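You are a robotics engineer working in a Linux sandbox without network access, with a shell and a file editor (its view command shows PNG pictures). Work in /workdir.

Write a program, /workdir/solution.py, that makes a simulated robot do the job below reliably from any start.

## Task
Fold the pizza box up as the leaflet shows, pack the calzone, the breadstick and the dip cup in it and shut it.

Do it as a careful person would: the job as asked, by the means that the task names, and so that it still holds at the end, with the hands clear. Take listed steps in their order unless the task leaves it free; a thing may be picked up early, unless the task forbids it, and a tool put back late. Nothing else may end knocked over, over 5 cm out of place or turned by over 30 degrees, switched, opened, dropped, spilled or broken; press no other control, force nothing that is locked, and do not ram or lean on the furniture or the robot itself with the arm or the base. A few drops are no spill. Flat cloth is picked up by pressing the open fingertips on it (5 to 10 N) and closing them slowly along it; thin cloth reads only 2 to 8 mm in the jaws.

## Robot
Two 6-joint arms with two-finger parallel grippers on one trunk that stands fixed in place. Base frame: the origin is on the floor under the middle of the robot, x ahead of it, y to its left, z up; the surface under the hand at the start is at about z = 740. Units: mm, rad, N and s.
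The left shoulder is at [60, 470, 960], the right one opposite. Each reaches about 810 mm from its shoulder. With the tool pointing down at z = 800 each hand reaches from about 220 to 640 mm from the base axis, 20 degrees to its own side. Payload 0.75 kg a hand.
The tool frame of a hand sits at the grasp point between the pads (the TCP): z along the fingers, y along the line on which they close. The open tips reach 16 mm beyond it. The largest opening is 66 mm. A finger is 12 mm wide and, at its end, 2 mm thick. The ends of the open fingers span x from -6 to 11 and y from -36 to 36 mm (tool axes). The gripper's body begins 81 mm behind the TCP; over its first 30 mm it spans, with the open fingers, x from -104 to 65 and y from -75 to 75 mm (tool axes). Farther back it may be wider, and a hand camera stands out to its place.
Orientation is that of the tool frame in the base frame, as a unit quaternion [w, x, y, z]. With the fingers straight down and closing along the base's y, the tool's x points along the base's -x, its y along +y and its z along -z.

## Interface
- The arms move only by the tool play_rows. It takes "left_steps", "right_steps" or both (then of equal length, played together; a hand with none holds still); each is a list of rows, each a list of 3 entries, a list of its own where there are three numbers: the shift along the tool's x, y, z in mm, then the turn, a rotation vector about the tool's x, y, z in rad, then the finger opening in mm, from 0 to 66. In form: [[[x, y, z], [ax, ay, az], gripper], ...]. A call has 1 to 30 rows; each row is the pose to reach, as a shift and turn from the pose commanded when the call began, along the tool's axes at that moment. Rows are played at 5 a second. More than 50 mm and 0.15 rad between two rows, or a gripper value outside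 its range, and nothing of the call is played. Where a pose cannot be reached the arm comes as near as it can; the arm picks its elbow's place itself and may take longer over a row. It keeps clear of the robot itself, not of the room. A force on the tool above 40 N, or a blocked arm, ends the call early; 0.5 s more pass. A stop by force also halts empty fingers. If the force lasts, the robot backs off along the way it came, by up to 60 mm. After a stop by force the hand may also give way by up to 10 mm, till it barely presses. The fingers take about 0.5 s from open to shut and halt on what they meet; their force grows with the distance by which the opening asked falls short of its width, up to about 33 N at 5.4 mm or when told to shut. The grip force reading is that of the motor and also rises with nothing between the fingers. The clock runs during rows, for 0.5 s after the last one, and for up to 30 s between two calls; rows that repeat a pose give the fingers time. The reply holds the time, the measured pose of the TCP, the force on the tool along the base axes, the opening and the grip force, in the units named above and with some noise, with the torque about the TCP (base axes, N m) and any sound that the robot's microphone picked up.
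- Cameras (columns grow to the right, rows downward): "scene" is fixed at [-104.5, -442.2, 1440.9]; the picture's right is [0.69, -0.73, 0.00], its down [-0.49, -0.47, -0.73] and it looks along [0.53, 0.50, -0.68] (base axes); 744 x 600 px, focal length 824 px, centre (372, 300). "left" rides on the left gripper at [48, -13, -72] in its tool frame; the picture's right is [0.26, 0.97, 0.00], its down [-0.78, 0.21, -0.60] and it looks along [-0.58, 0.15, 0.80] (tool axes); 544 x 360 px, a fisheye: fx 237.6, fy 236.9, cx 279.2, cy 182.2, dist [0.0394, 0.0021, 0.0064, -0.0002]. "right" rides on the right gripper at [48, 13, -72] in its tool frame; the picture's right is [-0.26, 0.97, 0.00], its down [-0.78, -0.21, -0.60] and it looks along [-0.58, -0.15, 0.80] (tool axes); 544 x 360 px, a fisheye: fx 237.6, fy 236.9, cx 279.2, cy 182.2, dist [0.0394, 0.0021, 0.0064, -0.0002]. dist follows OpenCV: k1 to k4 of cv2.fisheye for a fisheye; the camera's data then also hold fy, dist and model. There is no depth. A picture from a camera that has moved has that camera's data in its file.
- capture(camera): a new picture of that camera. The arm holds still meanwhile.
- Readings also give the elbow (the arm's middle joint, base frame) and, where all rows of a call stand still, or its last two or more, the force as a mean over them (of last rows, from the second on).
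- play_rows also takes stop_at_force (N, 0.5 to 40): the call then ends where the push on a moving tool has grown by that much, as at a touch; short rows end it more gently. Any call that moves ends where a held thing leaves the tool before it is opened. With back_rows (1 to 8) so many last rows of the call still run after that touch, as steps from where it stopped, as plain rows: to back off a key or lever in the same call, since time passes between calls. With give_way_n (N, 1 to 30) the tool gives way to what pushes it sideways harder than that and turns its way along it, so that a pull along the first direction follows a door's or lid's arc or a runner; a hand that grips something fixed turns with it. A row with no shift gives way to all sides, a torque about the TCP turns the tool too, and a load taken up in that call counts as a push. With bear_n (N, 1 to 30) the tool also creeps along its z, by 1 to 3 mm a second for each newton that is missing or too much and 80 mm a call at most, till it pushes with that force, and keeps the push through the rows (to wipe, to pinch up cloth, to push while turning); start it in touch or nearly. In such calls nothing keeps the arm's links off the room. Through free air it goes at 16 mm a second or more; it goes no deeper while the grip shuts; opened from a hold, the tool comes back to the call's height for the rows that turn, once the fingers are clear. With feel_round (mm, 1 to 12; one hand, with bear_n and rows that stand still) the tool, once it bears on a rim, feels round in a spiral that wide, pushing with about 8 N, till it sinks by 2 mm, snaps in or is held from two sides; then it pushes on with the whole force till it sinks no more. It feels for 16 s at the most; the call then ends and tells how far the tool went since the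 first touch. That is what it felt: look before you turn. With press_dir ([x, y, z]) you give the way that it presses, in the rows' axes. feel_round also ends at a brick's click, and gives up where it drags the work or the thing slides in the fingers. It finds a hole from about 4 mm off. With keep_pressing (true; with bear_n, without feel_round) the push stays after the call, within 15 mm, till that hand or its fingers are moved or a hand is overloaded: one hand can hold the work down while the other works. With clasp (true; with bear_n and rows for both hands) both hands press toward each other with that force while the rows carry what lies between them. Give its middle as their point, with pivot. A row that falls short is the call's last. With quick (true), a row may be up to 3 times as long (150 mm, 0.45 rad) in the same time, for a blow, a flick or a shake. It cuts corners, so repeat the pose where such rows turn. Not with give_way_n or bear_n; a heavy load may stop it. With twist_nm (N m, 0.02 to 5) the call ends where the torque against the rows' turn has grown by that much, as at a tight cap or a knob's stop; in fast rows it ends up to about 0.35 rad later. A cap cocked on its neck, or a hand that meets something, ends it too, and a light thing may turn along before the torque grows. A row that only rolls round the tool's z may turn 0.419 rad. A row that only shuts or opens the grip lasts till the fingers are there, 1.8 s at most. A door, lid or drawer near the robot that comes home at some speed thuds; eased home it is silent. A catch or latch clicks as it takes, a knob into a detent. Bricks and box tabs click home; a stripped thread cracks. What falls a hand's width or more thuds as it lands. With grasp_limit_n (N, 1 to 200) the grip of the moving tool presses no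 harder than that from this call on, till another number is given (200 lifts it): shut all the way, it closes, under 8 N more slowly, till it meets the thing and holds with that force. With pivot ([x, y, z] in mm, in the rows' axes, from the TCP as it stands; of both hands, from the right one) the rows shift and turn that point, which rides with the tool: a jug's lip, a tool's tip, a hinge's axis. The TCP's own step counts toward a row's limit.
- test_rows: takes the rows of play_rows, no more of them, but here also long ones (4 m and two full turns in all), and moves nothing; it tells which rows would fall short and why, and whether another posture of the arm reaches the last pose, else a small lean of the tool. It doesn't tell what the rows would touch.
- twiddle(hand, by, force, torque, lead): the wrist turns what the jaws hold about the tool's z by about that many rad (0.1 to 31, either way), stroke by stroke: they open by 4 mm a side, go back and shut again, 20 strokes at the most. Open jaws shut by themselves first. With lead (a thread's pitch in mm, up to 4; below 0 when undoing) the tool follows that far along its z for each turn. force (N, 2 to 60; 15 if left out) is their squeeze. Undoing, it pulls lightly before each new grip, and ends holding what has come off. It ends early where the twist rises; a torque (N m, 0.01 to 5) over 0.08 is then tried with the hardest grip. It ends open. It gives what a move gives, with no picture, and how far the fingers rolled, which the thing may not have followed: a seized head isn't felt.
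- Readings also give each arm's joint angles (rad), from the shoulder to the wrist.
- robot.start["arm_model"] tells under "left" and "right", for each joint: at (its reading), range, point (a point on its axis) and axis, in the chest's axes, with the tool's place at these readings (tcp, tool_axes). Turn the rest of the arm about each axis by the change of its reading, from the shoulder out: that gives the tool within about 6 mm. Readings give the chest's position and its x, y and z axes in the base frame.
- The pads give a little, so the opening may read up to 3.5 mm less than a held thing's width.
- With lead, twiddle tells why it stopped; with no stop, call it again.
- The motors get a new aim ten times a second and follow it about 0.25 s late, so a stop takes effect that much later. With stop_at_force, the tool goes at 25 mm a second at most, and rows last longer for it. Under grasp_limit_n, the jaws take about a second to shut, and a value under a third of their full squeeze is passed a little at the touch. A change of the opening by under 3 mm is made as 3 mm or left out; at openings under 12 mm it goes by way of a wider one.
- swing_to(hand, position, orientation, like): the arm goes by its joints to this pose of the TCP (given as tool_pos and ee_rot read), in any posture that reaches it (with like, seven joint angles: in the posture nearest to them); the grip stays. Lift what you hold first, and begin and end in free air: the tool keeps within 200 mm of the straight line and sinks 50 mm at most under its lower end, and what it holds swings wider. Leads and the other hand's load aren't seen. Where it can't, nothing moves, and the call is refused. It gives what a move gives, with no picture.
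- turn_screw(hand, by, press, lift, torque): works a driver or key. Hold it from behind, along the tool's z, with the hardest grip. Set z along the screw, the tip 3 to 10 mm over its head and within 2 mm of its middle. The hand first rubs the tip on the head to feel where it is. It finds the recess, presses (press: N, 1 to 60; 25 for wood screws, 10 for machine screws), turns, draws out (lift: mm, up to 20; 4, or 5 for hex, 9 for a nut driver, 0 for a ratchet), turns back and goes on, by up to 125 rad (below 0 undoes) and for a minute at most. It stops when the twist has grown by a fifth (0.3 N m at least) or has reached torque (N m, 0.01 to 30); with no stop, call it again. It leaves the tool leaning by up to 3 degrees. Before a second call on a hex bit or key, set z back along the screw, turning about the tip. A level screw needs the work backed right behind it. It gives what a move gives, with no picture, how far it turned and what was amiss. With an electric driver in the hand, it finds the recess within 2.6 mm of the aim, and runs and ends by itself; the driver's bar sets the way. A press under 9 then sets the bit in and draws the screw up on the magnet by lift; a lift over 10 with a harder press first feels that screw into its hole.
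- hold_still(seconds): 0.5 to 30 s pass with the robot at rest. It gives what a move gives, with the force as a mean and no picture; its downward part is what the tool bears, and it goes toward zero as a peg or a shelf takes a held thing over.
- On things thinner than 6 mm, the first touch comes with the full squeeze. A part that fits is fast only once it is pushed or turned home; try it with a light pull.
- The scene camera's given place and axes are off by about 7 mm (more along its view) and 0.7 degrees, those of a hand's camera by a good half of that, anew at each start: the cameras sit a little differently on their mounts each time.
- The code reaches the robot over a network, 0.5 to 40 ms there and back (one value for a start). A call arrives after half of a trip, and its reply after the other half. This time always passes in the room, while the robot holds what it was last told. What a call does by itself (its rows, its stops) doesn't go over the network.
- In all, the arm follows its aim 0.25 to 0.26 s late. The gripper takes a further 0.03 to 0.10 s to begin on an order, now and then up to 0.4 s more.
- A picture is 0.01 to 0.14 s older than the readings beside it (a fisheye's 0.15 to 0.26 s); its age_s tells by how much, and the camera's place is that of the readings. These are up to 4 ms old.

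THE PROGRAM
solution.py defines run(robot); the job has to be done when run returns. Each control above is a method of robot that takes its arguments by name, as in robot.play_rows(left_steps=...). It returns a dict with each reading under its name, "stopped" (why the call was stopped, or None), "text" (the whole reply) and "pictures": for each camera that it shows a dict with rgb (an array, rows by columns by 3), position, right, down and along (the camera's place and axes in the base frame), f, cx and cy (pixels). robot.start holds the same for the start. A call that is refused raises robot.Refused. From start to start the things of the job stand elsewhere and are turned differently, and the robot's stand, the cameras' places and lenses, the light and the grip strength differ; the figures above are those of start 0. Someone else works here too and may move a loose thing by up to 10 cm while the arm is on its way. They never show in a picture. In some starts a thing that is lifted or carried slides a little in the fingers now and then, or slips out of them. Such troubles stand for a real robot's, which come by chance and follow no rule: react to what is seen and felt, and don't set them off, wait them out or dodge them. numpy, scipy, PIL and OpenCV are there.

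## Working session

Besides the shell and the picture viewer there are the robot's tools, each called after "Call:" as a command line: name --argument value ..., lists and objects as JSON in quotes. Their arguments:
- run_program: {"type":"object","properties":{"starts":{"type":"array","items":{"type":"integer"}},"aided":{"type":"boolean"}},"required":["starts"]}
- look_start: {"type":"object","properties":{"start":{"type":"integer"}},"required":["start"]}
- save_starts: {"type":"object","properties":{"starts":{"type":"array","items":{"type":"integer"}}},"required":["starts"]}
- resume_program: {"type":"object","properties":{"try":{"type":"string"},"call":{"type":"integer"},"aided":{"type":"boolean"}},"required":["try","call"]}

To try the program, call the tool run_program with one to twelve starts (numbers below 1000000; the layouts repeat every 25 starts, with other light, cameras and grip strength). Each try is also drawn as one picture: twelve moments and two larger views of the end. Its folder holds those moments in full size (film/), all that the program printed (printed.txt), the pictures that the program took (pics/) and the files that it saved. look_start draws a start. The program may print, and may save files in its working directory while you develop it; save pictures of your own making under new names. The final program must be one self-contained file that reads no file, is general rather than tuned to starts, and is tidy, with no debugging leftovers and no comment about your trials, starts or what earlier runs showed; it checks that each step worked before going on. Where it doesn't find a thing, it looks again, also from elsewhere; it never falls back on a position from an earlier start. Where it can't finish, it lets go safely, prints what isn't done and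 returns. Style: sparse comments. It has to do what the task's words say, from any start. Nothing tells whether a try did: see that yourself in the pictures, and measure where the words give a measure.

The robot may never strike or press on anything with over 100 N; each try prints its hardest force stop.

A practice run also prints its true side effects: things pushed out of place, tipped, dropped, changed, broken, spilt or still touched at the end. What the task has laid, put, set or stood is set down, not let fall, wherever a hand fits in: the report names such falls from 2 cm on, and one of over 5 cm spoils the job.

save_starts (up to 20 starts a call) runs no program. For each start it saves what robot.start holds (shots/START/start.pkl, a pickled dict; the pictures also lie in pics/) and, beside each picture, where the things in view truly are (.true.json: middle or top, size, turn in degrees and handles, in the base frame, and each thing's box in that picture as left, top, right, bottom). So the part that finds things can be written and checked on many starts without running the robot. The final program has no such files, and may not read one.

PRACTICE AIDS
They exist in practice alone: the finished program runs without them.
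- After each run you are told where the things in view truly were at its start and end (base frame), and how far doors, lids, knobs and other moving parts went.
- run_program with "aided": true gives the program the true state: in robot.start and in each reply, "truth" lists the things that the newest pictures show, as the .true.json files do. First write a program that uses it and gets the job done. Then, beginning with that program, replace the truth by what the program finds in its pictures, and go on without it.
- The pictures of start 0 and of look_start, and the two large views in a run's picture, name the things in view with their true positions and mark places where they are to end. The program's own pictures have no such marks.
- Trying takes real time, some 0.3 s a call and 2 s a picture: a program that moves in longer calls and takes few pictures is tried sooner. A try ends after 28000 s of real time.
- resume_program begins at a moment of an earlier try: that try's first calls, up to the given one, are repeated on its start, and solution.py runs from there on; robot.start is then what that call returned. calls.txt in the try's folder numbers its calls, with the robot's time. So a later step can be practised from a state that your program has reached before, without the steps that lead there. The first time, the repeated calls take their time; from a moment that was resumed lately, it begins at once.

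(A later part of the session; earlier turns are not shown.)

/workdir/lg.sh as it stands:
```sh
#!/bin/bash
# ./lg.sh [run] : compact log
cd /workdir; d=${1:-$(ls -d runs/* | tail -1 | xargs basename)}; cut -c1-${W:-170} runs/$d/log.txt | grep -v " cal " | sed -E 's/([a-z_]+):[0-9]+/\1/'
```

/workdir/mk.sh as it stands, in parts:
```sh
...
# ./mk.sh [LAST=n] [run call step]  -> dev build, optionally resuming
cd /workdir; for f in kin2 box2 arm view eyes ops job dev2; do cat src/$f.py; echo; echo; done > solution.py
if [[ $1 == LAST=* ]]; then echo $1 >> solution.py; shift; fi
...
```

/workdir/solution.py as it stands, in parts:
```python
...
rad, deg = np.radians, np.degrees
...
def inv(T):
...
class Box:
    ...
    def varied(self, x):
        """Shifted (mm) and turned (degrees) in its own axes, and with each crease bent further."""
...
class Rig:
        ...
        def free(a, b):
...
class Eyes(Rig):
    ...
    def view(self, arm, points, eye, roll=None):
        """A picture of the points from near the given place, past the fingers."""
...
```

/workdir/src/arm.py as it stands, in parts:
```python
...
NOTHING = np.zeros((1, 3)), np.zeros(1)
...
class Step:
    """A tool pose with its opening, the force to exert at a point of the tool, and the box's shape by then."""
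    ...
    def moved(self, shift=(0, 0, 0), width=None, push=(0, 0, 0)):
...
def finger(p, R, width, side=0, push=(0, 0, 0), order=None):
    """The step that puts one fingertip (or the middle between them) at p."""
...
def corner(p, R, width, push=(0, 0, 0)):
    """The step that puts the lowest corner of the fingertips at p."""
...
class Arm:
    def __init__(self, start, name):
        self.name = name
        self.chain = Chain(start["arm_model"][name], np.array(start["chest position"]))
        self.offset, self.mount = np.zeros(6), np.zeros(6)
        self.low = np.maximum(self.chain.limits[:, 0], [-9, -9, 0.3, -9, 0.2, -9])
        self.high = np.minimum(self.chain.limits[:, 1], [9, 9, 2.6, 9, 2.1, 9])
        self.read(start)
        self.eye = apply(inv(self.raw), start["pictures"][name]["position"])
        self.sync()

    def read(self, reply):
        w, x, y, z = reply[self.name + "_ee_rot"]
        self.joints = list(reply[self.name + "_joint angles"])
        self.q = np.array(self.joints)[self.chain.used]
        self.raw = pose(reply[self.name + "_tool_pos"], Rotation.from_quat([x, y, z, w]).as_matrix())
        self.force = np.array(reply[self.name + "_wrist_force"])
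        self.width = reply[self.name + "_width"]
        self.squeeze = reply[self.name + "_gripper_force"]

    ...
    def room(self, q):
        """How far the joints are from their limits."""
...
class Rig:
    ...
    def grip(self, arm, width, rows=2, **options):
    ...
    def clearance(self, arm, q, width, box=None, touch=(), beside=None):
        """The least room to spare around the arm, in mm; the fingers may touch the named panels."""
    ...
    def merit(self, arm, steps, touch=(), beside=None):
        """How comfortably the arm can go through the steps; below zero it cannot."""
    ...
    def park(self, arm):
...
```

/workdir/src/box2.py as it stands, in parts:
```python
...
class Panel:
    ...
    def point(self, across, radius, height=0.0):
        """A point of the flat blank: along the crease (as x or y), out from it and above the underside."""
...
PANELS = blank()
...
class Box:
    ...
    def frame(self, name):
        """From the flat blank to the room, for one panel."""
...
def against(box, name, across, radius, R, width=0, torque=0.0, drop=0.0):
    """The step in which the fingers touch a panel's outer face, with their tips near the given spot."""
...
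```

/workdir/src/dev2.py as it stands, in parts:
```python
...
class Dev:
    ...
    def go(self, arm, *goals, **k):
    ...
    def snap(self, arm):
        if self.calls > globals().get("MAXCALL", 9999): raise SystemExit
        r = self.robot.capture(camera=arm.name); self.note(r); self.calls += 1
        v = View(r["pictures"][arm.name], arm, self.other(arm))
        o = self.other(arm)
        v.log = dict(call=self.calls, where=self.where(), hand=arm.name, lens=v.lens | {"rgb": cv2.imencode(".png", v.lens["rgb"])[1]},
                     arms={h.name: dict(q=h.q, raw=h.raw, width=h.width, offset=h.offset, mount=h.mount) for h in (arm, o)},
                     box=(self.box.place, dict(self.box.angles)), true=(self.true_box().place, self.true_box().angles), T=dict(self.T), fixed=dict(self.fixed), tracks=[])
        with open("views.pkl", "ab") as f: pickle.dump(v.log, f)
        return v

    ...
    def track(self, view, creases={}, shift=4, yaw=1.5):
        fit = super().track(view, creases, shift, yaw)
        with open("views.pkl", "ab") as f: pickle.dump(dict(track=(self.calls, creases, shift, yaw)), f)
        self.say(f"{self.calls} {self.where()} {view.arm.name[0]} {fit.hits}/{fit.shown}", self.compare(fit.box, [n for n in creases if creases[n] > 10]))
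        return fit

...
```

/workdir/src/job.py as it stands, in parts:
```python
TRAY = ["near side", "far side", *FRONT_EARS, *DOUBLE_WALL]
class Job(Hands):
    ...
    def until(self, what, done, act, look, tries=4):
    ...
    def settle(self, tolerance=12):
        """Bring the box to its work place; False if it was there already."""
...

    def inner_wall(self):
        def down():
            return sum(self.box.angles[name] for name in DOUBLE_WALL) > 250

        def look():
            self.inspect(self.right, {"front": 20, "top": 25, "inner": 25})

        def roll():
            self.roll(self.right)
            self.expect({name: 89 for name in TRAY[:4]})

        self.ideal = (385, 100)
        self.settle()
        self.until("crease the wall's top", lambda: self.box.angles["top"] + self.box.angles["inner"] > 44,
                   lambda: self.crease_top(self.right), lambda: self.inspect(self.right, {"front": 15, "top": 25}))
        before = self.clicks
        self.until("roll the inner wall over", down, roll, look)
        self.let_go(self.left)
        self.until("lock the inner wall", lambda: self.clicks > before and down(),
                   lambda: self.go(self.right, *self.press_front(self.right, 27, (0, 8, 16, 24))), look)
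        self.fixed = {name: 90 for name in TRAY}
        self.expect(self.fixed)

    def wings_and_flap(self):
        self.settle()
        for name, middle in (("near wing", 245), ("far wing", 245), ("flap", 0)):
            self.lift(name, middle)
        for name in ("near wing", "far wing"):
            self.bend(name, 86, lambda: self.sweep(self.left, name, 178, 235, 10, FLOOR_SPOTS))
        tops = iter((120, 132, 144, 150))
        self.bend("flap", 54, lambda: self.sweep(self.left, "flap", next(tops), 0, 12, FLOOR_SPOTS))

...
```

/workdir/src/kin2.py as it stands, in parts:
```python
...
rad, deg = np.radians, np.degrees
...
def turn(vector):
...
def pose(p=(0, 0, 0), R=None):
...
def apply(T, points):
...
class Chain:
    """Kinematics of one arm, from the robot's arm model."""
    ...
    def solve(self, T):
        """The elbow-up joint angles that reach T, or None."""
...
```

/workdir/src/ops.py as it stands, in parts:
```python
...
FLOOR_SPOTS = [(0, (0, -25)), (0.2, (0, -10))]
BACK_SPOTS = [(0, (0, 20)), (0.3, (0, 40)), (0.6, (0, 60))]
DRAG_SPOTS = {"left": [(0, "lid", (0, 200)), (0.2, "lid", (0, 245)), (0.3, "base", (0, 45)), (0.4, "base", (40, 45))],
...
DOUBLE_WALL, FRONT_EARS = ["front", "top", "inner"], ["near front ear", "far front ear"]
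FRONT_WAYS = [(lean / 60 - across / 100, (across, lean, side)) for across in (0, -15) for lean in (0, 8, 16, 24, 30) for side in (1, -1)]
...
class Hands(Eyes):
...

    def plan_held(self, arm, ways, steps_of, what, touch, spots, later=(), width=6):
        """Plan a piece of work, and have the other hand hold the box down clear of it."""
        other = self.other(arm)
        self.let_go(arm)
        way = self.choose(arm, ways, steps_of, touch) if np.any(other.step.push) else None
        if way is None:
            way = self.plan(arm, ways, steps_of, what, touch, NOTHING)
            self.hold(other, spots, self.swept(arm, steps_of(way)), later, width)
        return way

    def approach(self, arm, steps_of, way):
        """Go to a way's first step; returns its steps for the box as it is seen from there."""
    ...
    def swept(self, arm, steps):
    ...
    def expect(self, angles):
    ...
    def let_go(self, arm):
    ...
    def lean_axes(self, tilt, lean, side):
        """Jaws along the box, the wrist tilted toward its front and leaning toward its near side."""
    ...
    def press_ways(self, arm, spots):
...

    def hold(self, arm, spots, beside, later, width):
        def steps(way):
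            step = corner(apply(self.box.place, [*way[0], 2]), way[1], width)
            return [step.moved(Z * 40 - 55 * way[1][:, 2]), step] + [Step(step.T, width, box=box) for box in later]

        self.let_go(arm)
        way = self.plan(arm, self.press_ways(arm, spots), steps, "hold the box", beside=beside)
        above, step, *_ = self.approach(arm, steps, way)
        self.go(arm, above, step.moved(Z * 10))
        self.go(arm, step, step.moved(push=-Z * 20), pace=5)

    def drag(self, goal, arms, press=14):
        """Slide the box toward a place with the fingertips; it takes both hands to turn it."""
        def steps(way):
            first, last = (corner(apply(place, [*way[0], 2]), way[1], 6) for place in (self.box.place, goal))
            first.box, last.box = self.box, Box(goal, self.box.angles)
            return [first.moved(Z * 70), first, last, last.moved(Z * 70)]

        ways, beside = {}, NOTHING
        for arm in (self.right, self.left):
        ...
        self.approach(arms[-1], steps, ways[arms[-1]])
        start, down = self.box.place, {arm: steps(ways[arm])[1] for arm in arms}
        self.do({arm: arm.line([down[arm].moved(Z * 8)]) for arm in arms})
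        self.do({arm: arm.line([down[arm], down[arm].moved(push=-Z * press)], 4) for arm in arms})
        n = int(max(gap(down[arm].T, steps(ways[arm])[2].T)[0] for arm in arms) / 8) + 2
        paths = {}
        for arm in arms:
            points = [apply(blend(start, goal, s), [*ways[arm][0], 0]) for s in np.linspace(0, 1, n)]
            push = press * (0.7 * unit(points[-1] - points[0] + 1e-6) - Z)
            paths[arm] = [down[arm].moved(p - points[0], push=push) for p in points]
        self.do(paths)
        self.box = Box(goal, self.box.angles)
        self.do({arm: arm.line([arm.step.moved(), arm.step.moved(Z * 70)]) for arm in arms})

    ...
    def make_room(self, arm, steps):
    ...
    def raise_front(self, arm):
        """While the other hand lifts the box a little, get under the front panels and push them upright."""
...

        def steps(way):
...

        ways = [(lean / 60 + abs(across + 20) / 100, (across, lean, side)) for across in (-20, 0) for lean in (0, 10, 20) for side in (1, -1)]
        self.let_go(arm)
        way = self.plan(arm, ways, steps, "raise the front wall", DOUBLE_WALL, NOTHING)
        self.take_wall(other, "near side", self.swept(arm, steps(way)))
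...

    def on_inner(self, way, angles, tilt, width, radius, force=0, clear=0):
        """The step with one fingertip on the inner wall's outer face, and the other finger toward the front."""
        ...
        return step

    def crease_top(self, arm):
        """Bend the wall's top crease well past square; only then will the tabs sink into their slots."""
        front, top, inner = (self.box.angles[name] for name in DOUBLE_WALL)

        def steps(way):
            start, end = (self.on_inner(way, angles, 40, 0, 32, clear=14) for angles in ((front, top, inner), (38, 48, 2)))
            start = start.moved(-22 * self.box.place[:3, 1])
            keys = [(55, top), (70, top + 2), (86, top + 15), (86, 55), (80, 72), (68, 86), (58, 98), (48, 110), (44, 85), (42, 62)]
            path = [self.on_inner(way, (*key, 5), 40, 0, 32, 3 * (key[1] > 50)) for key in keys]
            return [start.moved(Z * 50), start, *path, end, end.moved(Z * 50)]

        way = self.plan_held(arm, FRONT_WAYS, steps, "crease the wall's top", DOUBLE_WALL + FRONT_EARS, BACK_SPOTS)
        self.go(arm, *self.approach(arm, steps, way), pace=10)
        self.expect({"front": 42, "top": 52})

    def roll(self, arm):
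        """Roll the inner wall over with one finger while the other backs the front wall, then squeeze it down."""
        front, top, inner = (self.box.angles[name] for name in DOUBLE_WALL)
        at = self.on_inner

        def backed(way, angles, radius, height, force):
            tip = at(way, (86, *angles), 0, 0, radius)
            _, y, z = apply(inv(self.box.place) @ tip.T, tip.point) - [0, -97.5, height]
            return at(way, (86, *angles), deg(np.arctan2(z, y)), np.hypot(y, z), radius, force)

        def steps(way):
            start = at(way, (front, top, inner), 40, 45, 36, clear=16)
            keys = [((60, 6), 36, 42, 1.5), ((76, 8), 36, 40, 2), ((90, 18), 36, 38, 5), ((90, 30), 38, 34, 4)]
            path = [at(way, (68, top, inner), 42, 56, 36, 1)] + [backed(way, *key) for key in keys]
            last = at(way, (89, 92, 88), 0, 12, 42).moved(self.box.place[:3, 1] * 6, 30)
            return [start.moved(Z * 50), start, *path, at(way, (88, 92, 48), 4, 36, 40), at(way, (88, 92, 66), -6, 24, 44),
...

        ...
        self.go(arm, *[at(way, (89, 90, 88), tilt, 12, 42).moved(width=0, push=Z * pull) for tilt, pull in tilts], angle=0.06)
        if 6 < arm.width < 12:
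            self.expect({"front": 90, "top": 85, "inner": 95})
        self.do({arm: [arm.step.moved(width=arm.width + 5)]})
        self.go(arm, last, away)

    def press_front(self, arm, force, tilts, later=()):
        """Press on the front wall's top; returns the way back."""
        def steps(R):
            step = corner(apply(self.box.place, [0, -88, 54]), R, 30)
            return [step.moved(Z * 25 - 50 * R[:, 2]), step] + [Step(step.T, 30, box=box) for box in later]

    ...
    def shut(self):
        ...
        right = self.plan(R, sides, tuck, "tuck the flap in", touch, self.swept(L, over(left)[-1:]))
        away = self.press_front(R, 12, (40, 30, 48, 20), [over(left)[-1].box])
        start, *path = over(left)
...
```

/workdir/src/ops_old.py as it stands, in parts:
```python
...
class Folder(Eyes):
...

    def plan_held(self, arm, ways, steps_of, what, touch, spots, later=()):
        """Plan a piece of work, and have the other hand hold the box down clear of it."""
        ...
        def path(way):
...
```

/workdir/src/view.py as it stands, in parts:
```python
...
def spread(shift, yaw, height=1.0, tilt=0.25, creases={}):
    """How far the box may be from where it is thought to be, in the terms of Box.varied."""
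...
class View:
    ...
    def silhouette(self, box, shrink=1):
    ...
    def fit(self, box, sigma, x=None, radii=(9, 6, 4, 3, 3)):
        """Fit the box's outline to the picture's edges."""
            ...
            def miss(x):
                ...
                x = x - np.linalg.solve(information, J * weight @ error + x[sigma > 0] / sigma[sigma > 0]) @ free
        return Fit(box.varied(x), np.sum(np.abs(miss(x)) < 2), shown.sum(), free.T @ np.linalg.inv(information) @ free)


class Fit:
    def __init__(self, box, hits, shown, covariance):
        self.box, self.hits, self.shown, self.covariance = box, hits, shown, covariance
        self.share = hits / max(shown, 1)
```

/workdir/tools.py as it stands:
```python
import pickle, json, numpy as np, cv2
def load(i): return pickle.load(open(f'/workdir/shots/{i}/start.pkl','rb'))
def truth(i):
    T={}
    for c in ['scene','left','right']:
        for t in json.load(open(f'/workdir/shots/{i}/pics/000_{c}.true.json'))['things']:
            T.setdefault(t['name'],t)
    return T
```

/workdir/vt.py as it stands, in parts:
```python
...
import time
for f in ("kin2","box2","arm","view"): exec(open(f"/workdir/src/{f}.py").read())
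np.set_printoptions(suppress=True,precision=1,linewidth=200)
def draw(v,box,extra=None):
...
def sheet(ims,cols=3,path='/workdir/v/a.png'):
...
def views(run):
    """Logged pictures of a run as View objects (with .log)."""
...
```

```bash
cd /workdir
python3 - <<'E'
p='/workdir/src/ops.py'; s=open(p).read()
old=s[s.index('    def on_inner(self'):s.index('    def roll(')]
new='''    def crease_top(self, arm):
        """Bend the wall's top crease well past square; only then will the tabs sink into their slots."""
        other, forward = self.other(arm), -self.box.place[:3, 1]

        def at(way, angle, load=0):
            across, lean, side = way
            bent = self.box.bent({"front": 0, "top": angle, "inner": 8 * load})
            return against(bent, "inner", across, 24, self.lean_axes(47, lean, side), 0, 140 * load)

        def steps(way):
            start = at(way, 45).moved(45 * forward + Z * 8)
            return [start.moved(Z * 60), start, at(way, 45), at(way, 80, 1), at(way, 114, 1)]

        self.let_go(arm)
        self.let_go(other)
        way = self.plan(arm, FRONT_WAYS, steps, "crease the wall's top", DOUBLE_WALL, NOTHING)
        self.make_room(arm, steps(way))
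        above, start, under, *path = self.approach(arm, steps, way)
        self.go(arm, above, start, under, pace=15)
        self.hold(other, WALL_SPOTS, self.swept(arm, [under, *path]), [path[-1].box], ["front", "top"], 25)
        self.go(arm, *[at(way, a, 1) for a in (60, 75, 90, 102, 114)], at(way, 90, 0.5), at(way, 60), under, pace=8)
        self.expect({"front": 28, "top": 52})
        self.let_go(other)
        self.go(arm, start, above)

'''
s=s.replace(old,new)
s=s.replace('''        at = self.on_inner

''','''
        def at(way, angles, tilt, width, radius, force=0, clear=0):
            across, lean, side = way
            bent = self.box.bent(dict(zip(DOUBLE_WALL, angles)))
            F = bent.frame("inner")
            spot = apply(F, PANELS["inner"].point(across, radius, -1 - clear))
            step = finger(spot, self.lean_axes(tilt, lean, side), width, side, F[:3, 2] * force)
            step.box = bent
            return step

''')
s=s.replace('''path = [at(way, (68, top, inner), 42, 56, 36, 1)] +''','''path = [at(way, (angle, top, inner), 42, 56, 36, 1) for angle in (front + 10, 70)] +''')
s=s.replace('''    def hold(self, arm, spots, beside, later, width):
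        def steps(way):
            step = corner(apply(self.box.place, [*way[0], 2]), way[1], width)
            return [step.moved(Z * 40 - 55 * way[1][:, 2]), step] + [Step(step.T, width, box=box) for box in later]

        self.let_go(arm)
        way = self.plan(arm, self.press_ways(arm, spots), steps, "hold the box", beside=beside)
        above, step, *_ = self.approach(arm, steps, way)
        self.go(arm, above, step.moved(Z * 10))
        self.go(arm, step, step.moved(push=-Z * 20), pace=5)
''','''    def hold(self, arm, spots, beside, later=(), touch=(), force=20):
        def steps(way):
            step = corner(apply(self.box.place, [*way[0], 2]), way[1], 6)
            return [step.moved(Z * 40 - 55 * way[1][:, 2]), step] + [Step(step.T, 6, box=box) for box in later]

        self.let_go(arm)
        way = self.plan(arm, self.press_ways(arm, spots), steps, "hold the box", touch, beside)
        above, step, *_ = self.approach(arm, steps, way)
        self.go(arm, above, step.moved(Z * (22 if touch else 10)))
        self.go(arm, step, step.moved(push=-Z * force), pace=5)
''')
s=s.replace("what, touch, spots, later=(), width=6):","what, touch, spots, later=()):").replace("self.swept(arm, steps_of(way)), later, width)","self.swept(arm, steps_of(way)), later)")
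s=s.replace('''BACK_SPOTS = [''','''WALL_SPOTS = [(0, (0, -114)), (0.3, (0, -108))]
BACK_SPOTS = [''')
s=s.replace('''        ways = [(lean / 60 + abs(across + 20) / 100, (across, lean, side)) for across in (-20, 0) for lean in (0, 10, 20) for side in (1, -1)]
        self.let_go(arm)
        way = self.plan(arm, ways, steps, "raise the front wall"''','''        self.let_go(arm)
        way = self.plan(arm, FRONT_WAYS, steps, "raise the front wall"''')
open(p,'w').write(s)
p='/workdir/src/job.py'; s=open(p).read()
old=s[s.index('        self.ideal = (385, 100)'):s.index('        before = self.clicks')]
new='''        self.until("crease the wall's top", lambda: self.box.angles["top"] + self.box.angles["inner"] > 44,
                   lambda: self.crease_top(self.right), lambda: self.inspect(self.left, {"front": 15, "top": 25}))
        self.ideal = (385, 100)
        self.settle()
'''
s=s.replace(old,new)
open(p,'w').write(s)
E
cat > fake.py <<'E'
"""Kinematic stand-in for the robot, for checking plans offline."""
import pickle, importlib.util, numpy as np, os
from scipy.spatial.transform import Rotation
def module():
    import types; m = types.ModuleType("sol")
    exec("\n".join(open(f"/workdir/src/{f}.py").read() for f in "kin2 box2 arm view eyes ops job".split()), m.__dict__); return m
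class Fake:
    class Refused(Exception): pass
    def __init__(self, S, i=0):
        self.S = S; self.start = pickle.load(open(f"/workdir/shots/{i}/start.pkl", "rb")); self.start.pop("truth", None)
        self.state = {k: v for k, v in self.start.items() if k.startswith(("left_", "right_"))}
        self.chain = {h: S.Chain(self.start["arm_model"][h], np.array(self.start["chest position"])) for h in ("left", "right")}
        self.T = {}; self.calls = 0; self.rows = 0
        for h in self.chain:
            w, x, y, z = self.state[h + "_ee_rot"]; self.T[h] = S.pose(self.state[h + "_tool_pos"], Rotation.from_quat([x, y, z, w]).as_matrix())
    def put(self, h, T, width=None):
        self.T[h] = T; q = self.chain[h].solve(T); x, y, z, w = Rotation.from_matrix(T[:3, :3]).as_quat()
        if q is None: print("UNREACHABLE", h, T[:3, 3]); return
        j = np.zeros(7); j[self.chain[h].used] = q
        self.state |= {h + "_tool_pos": T[:3, 3].tolist(), h + "_ee_rot": [w, x, y, z], h + "_joint angles": j.tolist()}
        if width is not None: self.state[h + "_width"] = width
    def reply(self):
        self.calls += 1
        return self.state | {"stopped": None, "text": "", "pictures": {}}
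    def play_rows(self, left_steps=None, right_steps=None, **k):
        for h, rows in (("left", left_steps), ("right", right_steps)):
            if rows:
                s, t, w = rows[-1]; self.put(h, self.T[h] @ self.S.pose(s, self.S.turn(t)), w)
        self.rows += len(left_steps or right_steps)
        return self.reply()
    def swing_to(self, hand, position, orientation, like=None):
        w, x, y, z = orientation; self.put(hand, self.S.pose(position, Rotation.from_quat([x, y, z, w]).as_matrix())); return self.reply()
S = module()
class G(S.Job):
    verbose = True
    def glance(self, arm): pass
    def inspect(self, arm, creases={}): pass
    def take_card(self, arm, force): self.grip(arm, 2)
    def plan(self, arm, ways, steps_of, what, touch=(), beside=None):
        way = super().plan(arm, ways, steps_of, what, touch, beside)
        m = self.merit(arm, steps_of(way), touch, beside); self.least = min(self.least, (m, what))
        R = steps_of(way)[1].T[:3, :3]
        if self.verbose: print(f"   {arm.name[0]} {what}: merit {m:.2f} tilt {np.degrees(np.arccos(-R[2,2])):.0f}", [w for w in (way if isinstance(way, tuple) else [way]) if np.ndim(w) < 2])
        return way
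def rig(place, yaw=0, angles={}, i=0, edge=None):
    g = G(Fake(S, i)); g.least = (9, "")
    g.box = S.Box(S.pose([*place, 740], S.turn(S.Z * S.rad(yaw))), angles)
    g.edge = edge or place[0] - 160; g.behind = max(385, g.edge + 98) + 175
    for a in (g.left, g.right): g.park(a)
    return g
EARS = {n + " side": 88 for n in ("near", "far")} | {f"{n} {e} ear": 86 for n in ("near", "far") for e in ("front", "back")}
E
python3 - <<'E'
from fake import *
for place,yaw in (((385,215),0),((423,215),0),((423,245),3),((402,218),-6)):
    print(place,yaw)
    g=rig(place,yaw,EARS,edge=325 if place[0]>420 else 224)
    try:
        g.raise_front(g.right); g.crease_top(g.right)
    except S.Stuck as e: print(e)
E
```

```text
(385, 215) 0
   r raise the front wall: merit 0.92 tilt 44 [0, 0, 1]
   l grip the near side: merit 1.00 tilt 0 [-10, 0, -1]
   r crease the wall's top: merit 1.00 tilt 47 [0, 0, 1]
   l hold the box: merit 0.38 tilt 44 [(0, -114)]
(423, 215) 0
   r raise the front wall: merit 0.97 tilt 45 [-15, 8, 1]
   l grip the near side: merit 1.00 tilt 0 [-10, 0, -1]
   r crease the wall's top: merit 1.00 tilt 47 [0, 0, 1]
   l hold the box: merit 0.38 tilt 44 [(0, -114)]
(423, 245) 3
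the right arm finds no way to raise the front wall
(402, 218) -6
   r raise the front wall: merit 0.86 tilt 44 [0, 0, 1]
   l grip the near side: merit 1.00 tilt 0 [-10, 0, -1]
   r crease the wall's top: merit 1.00 tilt 47 [0, 0, 1]
   l hold the box: merit 0.38 tilt 44 [(0, -114)]
```

```bash
cd /workdir; ./mk.sh 071_start0 200 4; echo 'SPLIT=["roll","crease_top"]; MAXCALL=520' >> solution.py
```

```text
(no output)
```

Call:
resume_program --try "runs/071_start0" --call 200 --aided true

```text
start 0: the program ran to its end; ended at 802 s after 144 calls; force stops 3, the hardest at 51 N; side effects: none; picture: runs/076_start0/film.png
truly, at the start (base frame, mm): pizza box middle [416.0, 110.0, 741.0], turned 11.0 degrees; calzone middle [398.0, -261.0, 761.0], turned -55.0 degrees; pizza box inside top [416.0, 111.0, 743.0], turned 11.0 degrees; breadstick middle [474.0, -222.0, 760.0], turned -68.0 degrees; dip cup middle [545.0, -185.0, 762.0], turned -52.0 degrees; pizza box left side middle [306.0, 88.0, 741.0], turned to 0.0 degrees (shut 90.0, open 0.0); pizza box left front ear middle [329.0, -27.0, 741.0], turned to -0.0 degrees (shut 90.0, open 0.0); pizza box front wall middle [439.0, -5.0, 741.0], turned to -0.0 degrees (shut 90.0, open 0.0); pizza box wall top middle [445.0, -34.0, 741.0], turned to -0.0 degrees (shut 90.0, open 0.0); serving board middle [474.0, -222.0, 745.0], turned -62.0 degrees; pizza box left back ear middle [284.0, 202.0, 741.0], turned to 0.0 degrees (shut 90.0, open 0.0); pizza box inner wall middle [450.0, -62.0, 741.0], turned to 0.0 degrees (shut 90.0, open 0.0); pizza box back wall middle [394.0, 225.0, 741.0], turned to -0.0 degrees (shut 90.0, open 0.0); pizza box right side middle [526.0, 132.0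, 741.0], turned to 0.0 degrees (shut 90.0, open 0.0); pizza box right front ear middle [549.0, 16.0, 741.0], turned to -0.0 degrees (shut 90.0, open 0.0); pizza box right back ear middle [503.0, 246.0, 741.0], turned to 0.0 degrees (shut 90.0, open 0.0)
truly, at the end (base frame, mm): pizza box middle [384.0, 108.0, 742.0], turned -3.0 degrees; calzone middle [398.0, -261.0, 761.0], turned -55.0 degrees; pizza box inside top [384.0, 110.0, 743.0], turned -3.0 degrees; breadstick middle [474.0, -222.0, 760.0], turned -68.0 degrees; dip cup middle [545.0, -185.0, 762.0], turned -52.0 degrees; pizza box back wall middle [391.0, 225.0, 741.0], turned to -0.0 degrees (shut 90.0, open 0.0); pizza box left back ear middle [331.0, 203.0, 767.0], turned to 83.1 degrees (shut 90.0, open 0.0); pizza box right back ear middle [447.0, 196.0, 767.0], turned to 83.6 degrees (shut 90.0, open 0.0); pizza box lid middle [397.0, 337.0, 741.0], turned to -0.0 degrees (shut 90.0, open 0.0); pizza box left lid wing middle [295.0, 346.0, 742.0], turned to 0.1 degrees (shut 90.0, open 0.0); pizza box right lid wing middle [499.0, 335.0, 742.0], turned to 0.1 degrees (shut 90.0, open 0.0); pizza box left side middle [298.0, 113.0, 767.0], turned to 89.8 degrees (shut 90.0, open 0.0); pizza box right side middle [471.0, 103.0, 767.0], turned to 89.8 degrees (shut 90.0, open 0.0); pizza box wall top middle [379.0, 20.0, 792.0], turned to 94.2 degrees (shut 90.0, open 0.0); pizza box lid flap middle [403.0, 444.0, 742.0], turned to 0.3 degrees (shut 90.0, open 0.0); pizza box front wall middle [379.0, 16.0, 767.0], turned to 89.5 degrees (shut 90.0, open 0.0)
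truly, parts that move: pizza box left side turns from 90 (shut) to 0 (open) degrees: 0 at the start, 0 to 91.8 on the way, 89.8 at the end; pizza box left front ear turns from 90 (shut) to 0 (open) degrees: -0 at the start, -0 to 122.6 on the way, 89.6 at the end; pizza box front wall turns from 90 (shut) to 0 (open) degrees: -0 at the start, -0 to 90.6 on the way, 89.5 at the end; pizza box wall top turns from 90 (shut) to 0 (open) degrees: -0 at the start, -0 to 111.2 on the way, 94.2 at the end; pizza box left back ear turns from 90 (shut) to 0 (open) degrees: 0 at the start, 0 to 83.5 on the way, 83.1 at the end; pizza box inner wall turns from 90 (shut) to 0 (open) degrees: 0 at the start, 0 to 111.9 on the way, 85 at the end; pizza box back wall turns from 90 (shut) to 0 (open) degrees: -0 at the start, -0.2 to 0.1 on the way, -0 at the end; pizza box right side turns from 90 (shut) to 0 (open) degrees: 0 at the start, 0 to 90 on the way, 89.8 at the end
!! 265 roll the inner wall over a move was cut short
!! 316 roll the inner wall over a move was cut short
!! 338 roll the inner wall over a move was cut short
STUCK in the inner wall could not roll the inner wall over
344 calls 318 s @=384,108,-3 fr=90 to=94 in=85 ns=90 nfe=90 nbe=83 fs=90 ffe=90 fbe=84 cal=[398,-261,761,-55,0] bre=[474,-222,760,-68,0] dip=[545,-185,762,-52,0] ser=[474,-222,745,-62,0]
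```

```bash
cd /workdir; ./lg.sh | head -90
```

```text
###### 4 the inner wall call 200
== crease the wall's top call 200 t 0
202 glance r 53/108 d=[-3,1] 0 
204 inspect r 120/125 d=[-2,2] 1 
  206 crease_top R e[1,0,-1] F[1,1,3] w0.0/26 
  207 crease_top R e[1,-1,0] F[-5,-5,4] w0.0/26 
  208 crease_top R e[-1,-1,0] F[-5,-7,4] w0.0/26 
210 glance l 7/9 d=[-3,0] 1 
  211 hold L e[0,0,0] F[-6,4,5] w5.9/0 
  212 hold L e[1,-2,-1] F[-1,-2,24] w3.0/0 fr=0 to=32 in=14
  213 crease_top R e[1,1,4] F[-6,-12,4] w0.0/26 to=59 in=15
  214 crease_top R e[1,1,4] F[-6,-12,4] w0.0/26 to=72 in=14
  215 crease_top R e[-2,3,2] F[-6,-11,4] w0.0/26 to=89 in=13
  216 crease_top R e[-3,2,0] F[-6,-11,6] w0.0/25 to=99 in=12
  217 crease_top R e[-3,1,-2] F[-6,-8,6] w0.0/26 to=111
  218 crease_top R e[-2,3,1] F[8,8,-7] w0.0/25 to=90 in=8
  219 crease_top R e[0,1,-1] F[7,8,-7] w0.0/26 to=58 in=3
  220 crease_top R e[0,1,-1] F[7,8,-7] w0.0/26 to=55
  221 let_go L e[0,0,-1] F[7,-4,-6] w5.9/0 @=402,219,-6 fr=11 to=54
  222 crease_top R e[1,0,-1] F[6,6,-7] w0.0/26 
  223 crease_top R e[1,-1,-2] F[0,1,-6] w0.0/26 
225 inspect l 121/142 d=[-1,5] 0 fr=17/11 to=53/54
== drag to [405. 100.] call 225
!! Stuck the right arm finds no way to slide the box
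== drag to [405. 100.] call 225
228 glance l 42/42 d=[-2,3] 1 
  229 drag L e[-1,0,-1] F[-6,3,4] w6.8/0 
  230 drag L e[1,-1,1] F[-1,2,21] w6.8/0 @=402,218,-6
  231 drag L e[-1,-4,1] F[-3,10,18] w6.8/0 @=405,94,-5 fr=15 nbe=83
  232 drag L e[-1,-1,-1] F[0,-1,-5] w6.8/0 @=406,93,-6
234 inspect l 96/98 d=[-1,4] 1 
== drag to [385. 100.] call 234
239 glance l 66/66 d=[-2,3] 1 
  240 drag R e[-1,1,1] F[2,2,3] w5.9/0 L e[0,-1,0] F[-5,0,4] w5.9/0 
  241 drag R e[-1,0,-1] F[-1,-1,18] w5.7/0 L e[1,-1,1] F[-2,2,22] w5.9/0 
  242 drag R e[-11,3,0] F[11,3,13] w6.2/0 L e[3,2,1] F[14,1,17] w5.9/0 @=382,100,-4
  243 drag R e[1,-1,-1] F[1,1,-6] w5.9/0 L e[0,0,-1] F[4,-1,-6] w5.9/0 
246 inspect l 104/120 d=[-2,4] 1 
== roll the inner wall over call 246 t 95
249 glance l 25/32 d=[0,4] 1 
  250 hold L e[1,0,-1] F[-5,3,5] w6.5/0 
  251 hold L e[2,0,0] F[-3,2,22] w4.3/0 
253 glance r 43/49 d=[-3,0] 1 
  254 roll R e[1,0,1] F[7,6,-4] w45.1/0 
  255 roll R e[1,-1,0] F[-5,-5,5] w45.1/0 
  256 roll R e[0,0,0] F[-6,-4,3] w55.6/0 fr=22 to=58
  257 roll R e[0,-1,-1] F[-5,-7,3] w55.6/1 fr=32 to=69
  258 roll R e[4,3,13] F[-6,-10,15] w51.8/0 fr=73 to=99 in=2 ns=86 nfe=117 fs=87 ffe=108
  259 roll R e[4,5,14] F[-7,-10,16] w48.3/0 fr=75 ns=87 nfe=120 fs=88 ffe=110
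  260 roll R e[4,3,15] F[-5,-8,20] w44.8/0 fr=72 to=101 nfe=115 ffe=104
  261 roll R e[4,4,19] F[-8,-12,22] w45.4/1 fs=89
  STOP roll stopped in row 3 (right hand): the force on the tool passed its limit at 40 N (the readings are from after the [-0.  0.  4.] [ 6. 11.  4.]
  265 roll L e[2,1,0] F[2,-3,16] w4.3/0 fr=70 to=88 in=5 ns=83 nfe=93 fs=87 ffe=88
  265 roll R e[1,1,3] F[0,2,1] w41.6/0 
!! Again a move was cut short
  266 back_off R e[1,-1,3] F[6,7,-3] w55.9/1 fr=63 to=80 ns=82 nfe=84 ffe=87
  267 back_off R e[0,0,1] F[-1,2,-4] w55.6/0 @=382,100,-3 fr=38 to=55 in=3 ffe=84
  268 back_off L e[0,-4,5] F[-2,0,1] w17.3/0 @=383,101,-3 fr=37
  269 back_off L e[0,-1,-1] F[7,-2,-5] w17.8/0 @=383,102,-3
271 inspect r 96/110 d=[-3,1] 0 fr=29/37 to=73/55 in=-1/3
== roll the inner wall over call 271 t 145
273 glance l 17/39 d=[-1,1] 1 fr=30/37 to=73/55
277 inspect l 81/93 d=[-4,4] -1 fr=27/37 to=69/55
  281 hold L e[0,0,0] F[-5,4,5] w5.1/0 
  282 hold L e[0,0,-1] F[-1,1,21] w3.2/0 
284 glance r 28/46 d=[-3,4] -0 fr=27/37 to=69/55
286 inspect r 68/75 d=[-2,2] -0 fr=27/37 to=69/55
  288 roll R e[1,-1,1] F[6,5,-5] w44.8/0 @=383,102,-4
  289 roll R e[0,-1,0] F[1,0,3] w44.8/0 
  290 roll R e[0,0,1] F[-3,-6,5] w55.6/0 fr=46 to=60
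  291 roll R e[1,-2,-1] F[-5,-7,4] w55.6/0 fr=66 to=72 in=4 nfe=85 fs=86 ffe=86
  292 roll R e[2,-3,-2] F[-7,-9,5] w52.9/1 fr=79 to=70 ns=81 nfe=90 fs=85 ffe=88
  293 roll R e[3,-2,0] F[-6,-8,4] w49.7/0 fr=84 to=76 in=8 ns=84 nfe=98 fs=86 ffe=90
  294 roll R e[3,-3,0] F[-7,-10,9] w47.0/0 fr=83 to=92 in=15 ns=91 nfe=97 fs=90 ffe=89
  295 roll R e[3,-2,5] F[-7,-11,12] w43.5/0 fr=84 to=89 in=22 ns=92 ffe=90
  296 roll R e[1,-2,-3] F[2,2,6] w32.7/3 fr=88 to=94 in=50 ns=90 nfe=90
  297 roll R e[2,-4,-1] F[-10,-18,8] w25.4/9 fr=89 to=96 in=63
  298 roll R e[7,-9,0] F[-9,-18,8] w10.0/19 @=386,104,-2 fr=90 to=70 in=110 ns=89
  299 roll R e[7,1,5] F[13,16,-7] w8.9/33 to=68 in=112
  300 roll R e[7,2,7] F[12,17,-7] w12.4/34 to=64
  ODD {'heard': 'click, click'}
  301 roll R e[4,-1,4] F[-7,-14,6] w8.4/31 @=385,103,-3 to=80 in=100
  302 roll R e[4,-2,3] F[-5,-10,15] w8.9/33 to=81
  303 roll R e[4,-1,4] F[6,8,12] w8.4/32 in=99
  304 roll R e[0,-1,-1] F[2,4,-5] w13.2/0 in=98
  305 roll R e[0,0,1] F[-7,-13,2] w30.2/0 
  306 roll R e[0,1,0] F[0,2,-5] w30.2/0 
308 inspect r 74/75 d=[-3,1] 0 fr=89/90 to=51/81 in=91/98
== roll the inner wall over call 308 t 235
310 glance r 41/50 d=[-3,0] 0 to=51/81
```

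```bash
cd /workdir; python3 - <<'E'
from vt import *
V=views("076_start0")
ims=[]
for v in V:
    if v.log['call'] in (202,210,271,273,284,308):
        c,creases,shift,yaw=v.log['tracks'][0]
        box=Box(v.box.place,v.true.angles)
        f=v.fit(box,spread(5,2))
        ims.append(draw(v,f.box,f"{c} {f.hits}/{f.shown} {v.level:.0f}"))
sheet(ims,3)
E
```

```text
(no output)
```

View /workdir/v/a.png

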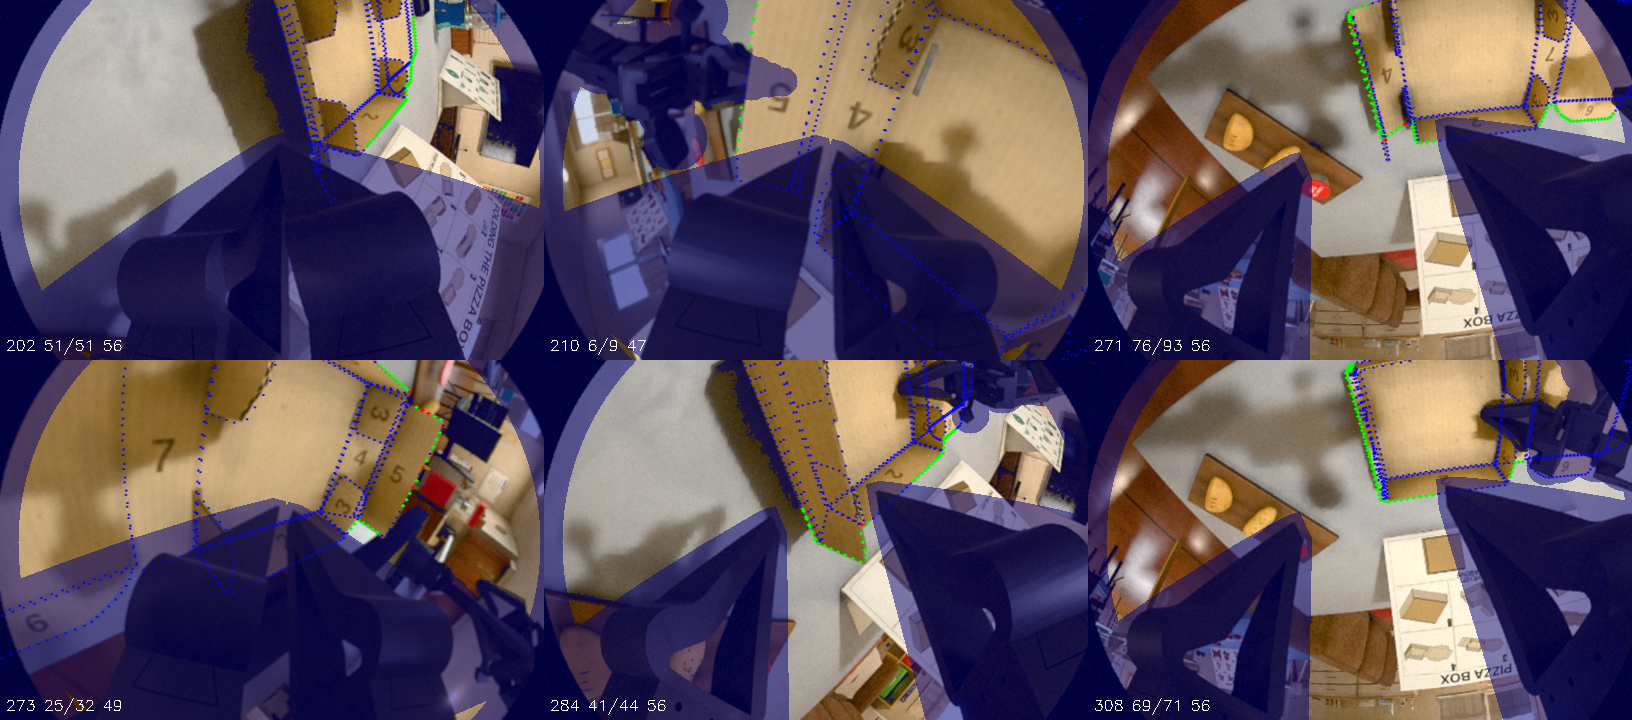

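```bash
cd /workdir
python3 - <<'E'
p='/workdir/src/ops.py'; s=open(p).read()
old=s[s.index('        def backed(way'):s.index('            last = at(way, (89, 92, 88), 0, 12, 42)')]
new='''        def backed(way, angles, low, force):
            tip = at(way, angles, 0, 0, 36)
            wall = apply(tip.box.frame("front"), PANELS["front"].point(way[0], low, -2))
            _, y, z = (apply(tip.T, tip.point) - wall) @ self.box.place[:3, :3]
            tilt = min(np.arctan2(z, y), rad(55))
            return at(way, angles, deg(tilt), min(66, z / np.sin(tilt) if z > y else np.hypot(y, z)), 36, force)

        def steps(way):
            start = at(way, (front, top, inner), 45, 50, 36, clear=18)
            rising = [(wall, low, max(heading - wall - inner, top - 10)) for wall, low, heading in
                      ((35, 34, 105), (45, 34, 130), (60, 38, 136), (75, 40, 140), (86, 42, 150))]
            path = [backed(way, (wall, fold, inner), low, 1.5) for wall, low, fold in rising]
            path += [backed(way, (86, *angles), low, force) for angles, low, force in (((76, 8), 40, 2), ((90, 18), 38, 5), ((90, 30), 35, 4))
                     if sum(angles) > rising[-1][2] + inner or angles[1] == 30]
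'''
s=s.replace(old,new)
s=s.replace('''        if 6 < arm.width < 12:
            self.expect({"front": 90, "top": 85, "inner": 95})
''','''        self.expect({"front": 50, "top": 55, "inner": 60 if arm.width > 6 else inner})
''')
s=s.replace('self.expect({"front": 28, "top": 52})','self.expect({"front": 14, "top": 54})')
s=s.replace("def drag(self, goal, arms, press=14)","def drag(self, goal, arms, press=11)").replace("press * (0.7 * unit","press * (0.55 * unit")
s=s.replace('''    def press_front(self, arm, force, tilts, later=()):
        """Press on the front wall's top; returns the way back."""
        def steps(R):
            step = corner(apply(self.box.place, [0, -88, 54]), R, 30)''','''    def press_front(self, arm, across, force, tilts, later=()):
        """Press on the front wall's top; returns the way back."""
        def steps(R):
            step = corner(apply(self.box.place, [across, -88, 54]), R, 30)''').replace("self.press_front(R, 12,","self.press_front(R, 0, 12,")
open(p,'w').write(s)
p='/workdir/src/job.py'; s=open(p).read()
old=s[s.index('    def inner_wall(self):'):s.index('    def wings_and_flap')]
new='''    def inner_wall(self):
        def locked():
            return self.clicks >= before + 2

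        def look():
            if not locked():
                self.inspect(self.right, {"front": 35, "top": 20, "inner": 35})

        def roll():
            self.settle()
            self.roll(self.right)

        def press():
            self.go(self.right, *self.press_front(self.right, next(spots), 25, (0, 8, 16, 24)))
            pressed.append(True)

        self.until("crease the wall's top", lambda: self.box.angles["top"] + self.box.angles["inner"] > 44,
                   lambda: self.crease_top(self.right), lambda: self.inspect(self.left, {"front": 15, "top": 25}))
        self.ideal = (385, 100)
        before, spots, pressed = self.clicks, iter((0, -40, 40, 0, 0)), []
        self.until("roll the inner wall over", lambda: locked() or self.box.angles["front"] > 78, roll, look, 5)
        self.fixed = {name: 90 for name in TRAY}
        self.expect(self.fixed)
        self.let_go(self.left)
        self.until("lock the inner wall", lambda: pressed and locked(), press, lambda: self.inspect(self.right), 5)

'''
s=s.replace(old,new)
open(p,'w').write(s)
p='/workdir/src/view.py'; s=open(p).read()
s=s.replace('''        return Fit(box.varied(x), np.sum(np.abs(miss(x)) < 2), shown.sum(), free.T @ np.linalg.inv(information) @ free)
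''','''        votes = self.vote[self.silhouette(box.varied(x)) > 0]
        return Fit(box.varied(x), np.sum(np.abs(miss(x)) < 2), shown.sum(), np.sum(votes < -0.9) / (np.sum(votes != 0) + 500),
                   free.T @ np.linalg.inv(information) @ free)
''').replace('''    def __init__(self, box, hits, shown, covariance):
        self.box, self.hits, self.shown, self.covariance = box, hits, shown, covariance
''','''    """A fitted box, the outline points that agree among those in view, and the part of it that shows no card."""

    def __init__(self, box, hits, shown, stray, covariance):
        self.box, self.hits, self.shown, self.stray, self.covariance = box, hits, shown, stray, covariance
''')
open(p,'w').write(s)
p='/workdir/src/dev2.py'; s=open(p).read()
s=s.replace('{fit.hits}/{fit.shown}"','{fit.hits}/{fit.shown} s{100 * fit.stray:.0f}"')
open(p,'w').write(s)
E
python3 - <<'E'
from fake import *
for place,yaw in (((385,100),0),((423,100),0),((385,150),3),((400,170),-4)):
    print(place,yaw)
    g=rig(place,yaw,EARS|{"front":14,"top":54},edge=325 if place[0]>420 else 224)
    try:
        g.roll(g.right)
    except S.Stuck as e: print(e)
E
./mk.sh 076_start0 246 4; echo 'SPLIT=["roll"]; MAXCALL=520' >> solution.py
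```

```text
(385, 100) 0
   r roll the inner wall over: merit 0.52 tilt 46 [-15, 8, 1]
   l hold the box: merit 0.95 tilt 44 [(0, 60)]
(423, 100) 0
the right arm finds no way to roll the inner wall over
(385, 150) 3
the right arm finds no way to roll the inner wall over
(400, 170) -4
the right arm finds no way to roll the inner wall over
```

```bash
cd /workdir; cat >> fake.py <<'E'
def why(g):
    """Print per-step margins of the best way when a plan fails."""
    def plan(arm, ways, steps_of, what, touch=(), beside=None):
        try: return G.plan(g, arm, ways, steps_of, what, touch, beside)
        except S.Stuck:
            rows = []
            for c, w in ways:
                r = []
                for s in steps_of(w):
                    q = arm.chain.solve(s.T)
                    r.append((-9, -99) if q is None else (round(arm.room(q) - .03, 2), round(g.clearance(arm, q, s.width, s.box, touch, beside))))
                rows.append((min(min(a / .15, b / 15) for a, b in r), w, r))
            for m, w, r in sorted(rows, key=lambda x: -x[0])[:3]:
                print("  ", what, round(m, 2), [x for x in w if np.ndim(x) < 2] if isinstance(w, tuple) else "", [(i, float(a), b) for i, (a, b) in enumerate(r) if a < 0 or b < 0])
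            raise
    g.plan = plan
E
python3 - <<'E'
from fake import *
from tools import *
for place,yaw in (((423,100),0),((385,150),3),((400,170),-4)):
    print(place,yaw)
    g=rig(place,yaw,EARS|{"front":14,"top":54},edge=325 if place[0]>420 else 224); why(g)
    try:
        g.roll(g.right)
    except S.Stuck as e: print(e)
for i in range(25):
    T=truth(i); b=T['serving board']; R=S.turn(S.Z*S.rad(b['yaw']))[:2,:2]
    P=np.array([[-1,-1],[1,-1],[1,1],[-1,1]])*np.array(b['size'][:2])/2@R.T+b['centre'][:2]
    e=np.vstack([np.linspace(P[k],P[(k+1)%4],30) for k in range(4)])
    m=e[(e[:,0]>240)&(e[:,0]<540)]
    print(i,'box',np.round(T['pizza box']['centre'][:2]),round(T['pizza box']['yaw']),'board top y',m[m[:,1].argmax()].round() if len(m) else None, end=' | ' if i%2==0 else '\n')
E
```

```text
(423, 100) 0
   roll the inner wall over -0.07 [0, 16, -1] [(6, -0.01, 60)]
   roll the inner wall over -0.07 [-15, 16, 1] [(6, -0.01, 51)]
   roll the inner wall over -0.13 [0, 16, 1] [(11, -0.02, 20)]
the right arm finds no way to roll the inner wall over
(385, 150) 3
   roll the inner wall over -0.67 [0, 30, 1] [(1, -0.01, 27), (3, -0.04, 27), (4, -0.08, 31), (5, -0.04, 31), (6, -0.1, 32), (11, -0.07, -3), (12, 0.08, -7)]
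   roll the inner wall over -0.67 [-15, 30, 1] [(0, -0.05, 70), (1, -0.07, 27), (2, -0.04, 25), (3, -0.1, 27), (4, -0.09, 34), (6, -0.08, 35), (11, -0.01, 1), (12, 0.11, -2)]
   roll the inner wall over -0.73 [0, 30, -1] [(1, -0.03, 25), (3, -0.06, 25), (4, -0.11, 33), (5, -0.01, 40), (6, -0.1, 42), (11, -0.05, 16)]
the right arm finds no way to roll the inner wall over
(400, 170) -4
   roll the inner wall over -60.0 [0, 0, 1] [(8, -9.0, -99), (9, -9.0, -99), (10, -9.0, -99), (11, -9.0, -99), (12, -9.0, -99), (13, -9.0, -99)]
   roll the inner wall over -60.0 [0, 0, -1] [(8, -9.0, -99), (9, -9.0, -99), (10, -9.0, -99), (11, -9.0, -99), (12, -9.0, -99), (13, -9.0, -99)]
   roll the inner wall over -60.0 [0, 8, 1] [(8, -9.0, -99), (9, -9.0, -99), (10, -9.0, -99), (11, -9.0, -99), (12, -9.0, -99), (13, -9.0, -99)]
the right arm finds no way to roll the inner wall over
0 box [416. 110.] 11 board top y [ 534. -119.] | 1 box [447. 127.] 39 board top y [ 533. -126.]
2 box [382.  43.] -19 board top y [ 319. -177.] | 3 box [492. 129.] -5 board top y [ 306. -109.]Traceback (most recent call last):
  File "<stdin>", line 10, in <module>
KeyError: 'serving board'
```

```bash
cd /workdir; python3 - <<'E'
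from fake import *
from tools import *
for i in range(25):
    T=truth(i)
    if 'serving board' not in T: print(i,[ (n,T[n]['centre']) for n in T if 'pizza' not in n]); continue
    b=T['serving board']; R=S.turn(S.Z*S.rad(b['yaw']))[:2,:2]
    P=np.array([[-1,-1],[1,-1],[1,1],[-1,1]])*np.array(b['size'][:2])/2@R.T+b['centre'][:2]
    e=np.vstack([np.linspace(P[k],P[(k+1)%4],30) for k in range(4)])
    m=e[(e[:,0]>280)&(e[:,0]<520)]
    print(i,'box',np.round(T['pizza box']['centre'][:2]),round(T['pizza box']['yaw']),'board',m[m[:,1].argmax()].round() if len(m) else None, end=' | ' if i%2==0 else '\n')
E
```

```text
0 box [416. 110.] 11 board [ 517. -128.] | 1 box [447. 127.] 39 board [ 514. -130.]
2 box [382.  43.] -19 board [ 319. -177.] | 3 box [492. 129.] -5 board [ 306. -109.]
4 [('calzone', [512.0, -184.0, 761.0]), ('breadstick', [595.0, -203.0, 760.0]), ('dip cup', [673.0, -222.0, 762.0])]
5 box [321. 192.] 21 board [409. -58.]
6 box [439. 220.] -2 board [369. -32.] | 7 box [483.  43.] 2 board [ 491. -197.]
8 box [338. 118.] 2 board [283. -96.] | 9 box [389.  76.] 35 board [ 282. -166.]
10 [('calzone', [547.0, -125.0, 761.0]), ('breadstick', [469.0, -158.0, 760.0]), ('dip cup', [395.0, -189.0, 762.0])]
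11 box [381.  62.] 21 board [ 512. -198.]
12 box [405. 228.] 7 board [308. -66.] | 13 box [397.   9.] 4 board [ 517. -228.]
14 box [453. 112.] -16 board [ 494. -190.] | 15 box [442. 237.] 43 board [361. -26.]
16 box [424. 203.] 37 board [516. -10.] | 17 box [393.  79.] 10 board [ 348. -178.]
18 box [390.  94.] -2 board [ 347. -197.] | 19 box [398. 120.] 6 board [514. -81.]
20 box [389. 149.] -12 board [376. -52.] | 21 box [436. 244.] -33 board [515. -18.]
22 box [489. 179.] 12 board [ 518. -136.] | 23 box [321. 176.] -7 board [281. -61.]
24 box [491. 118.] -9 board [ 519. -115.] | 
```

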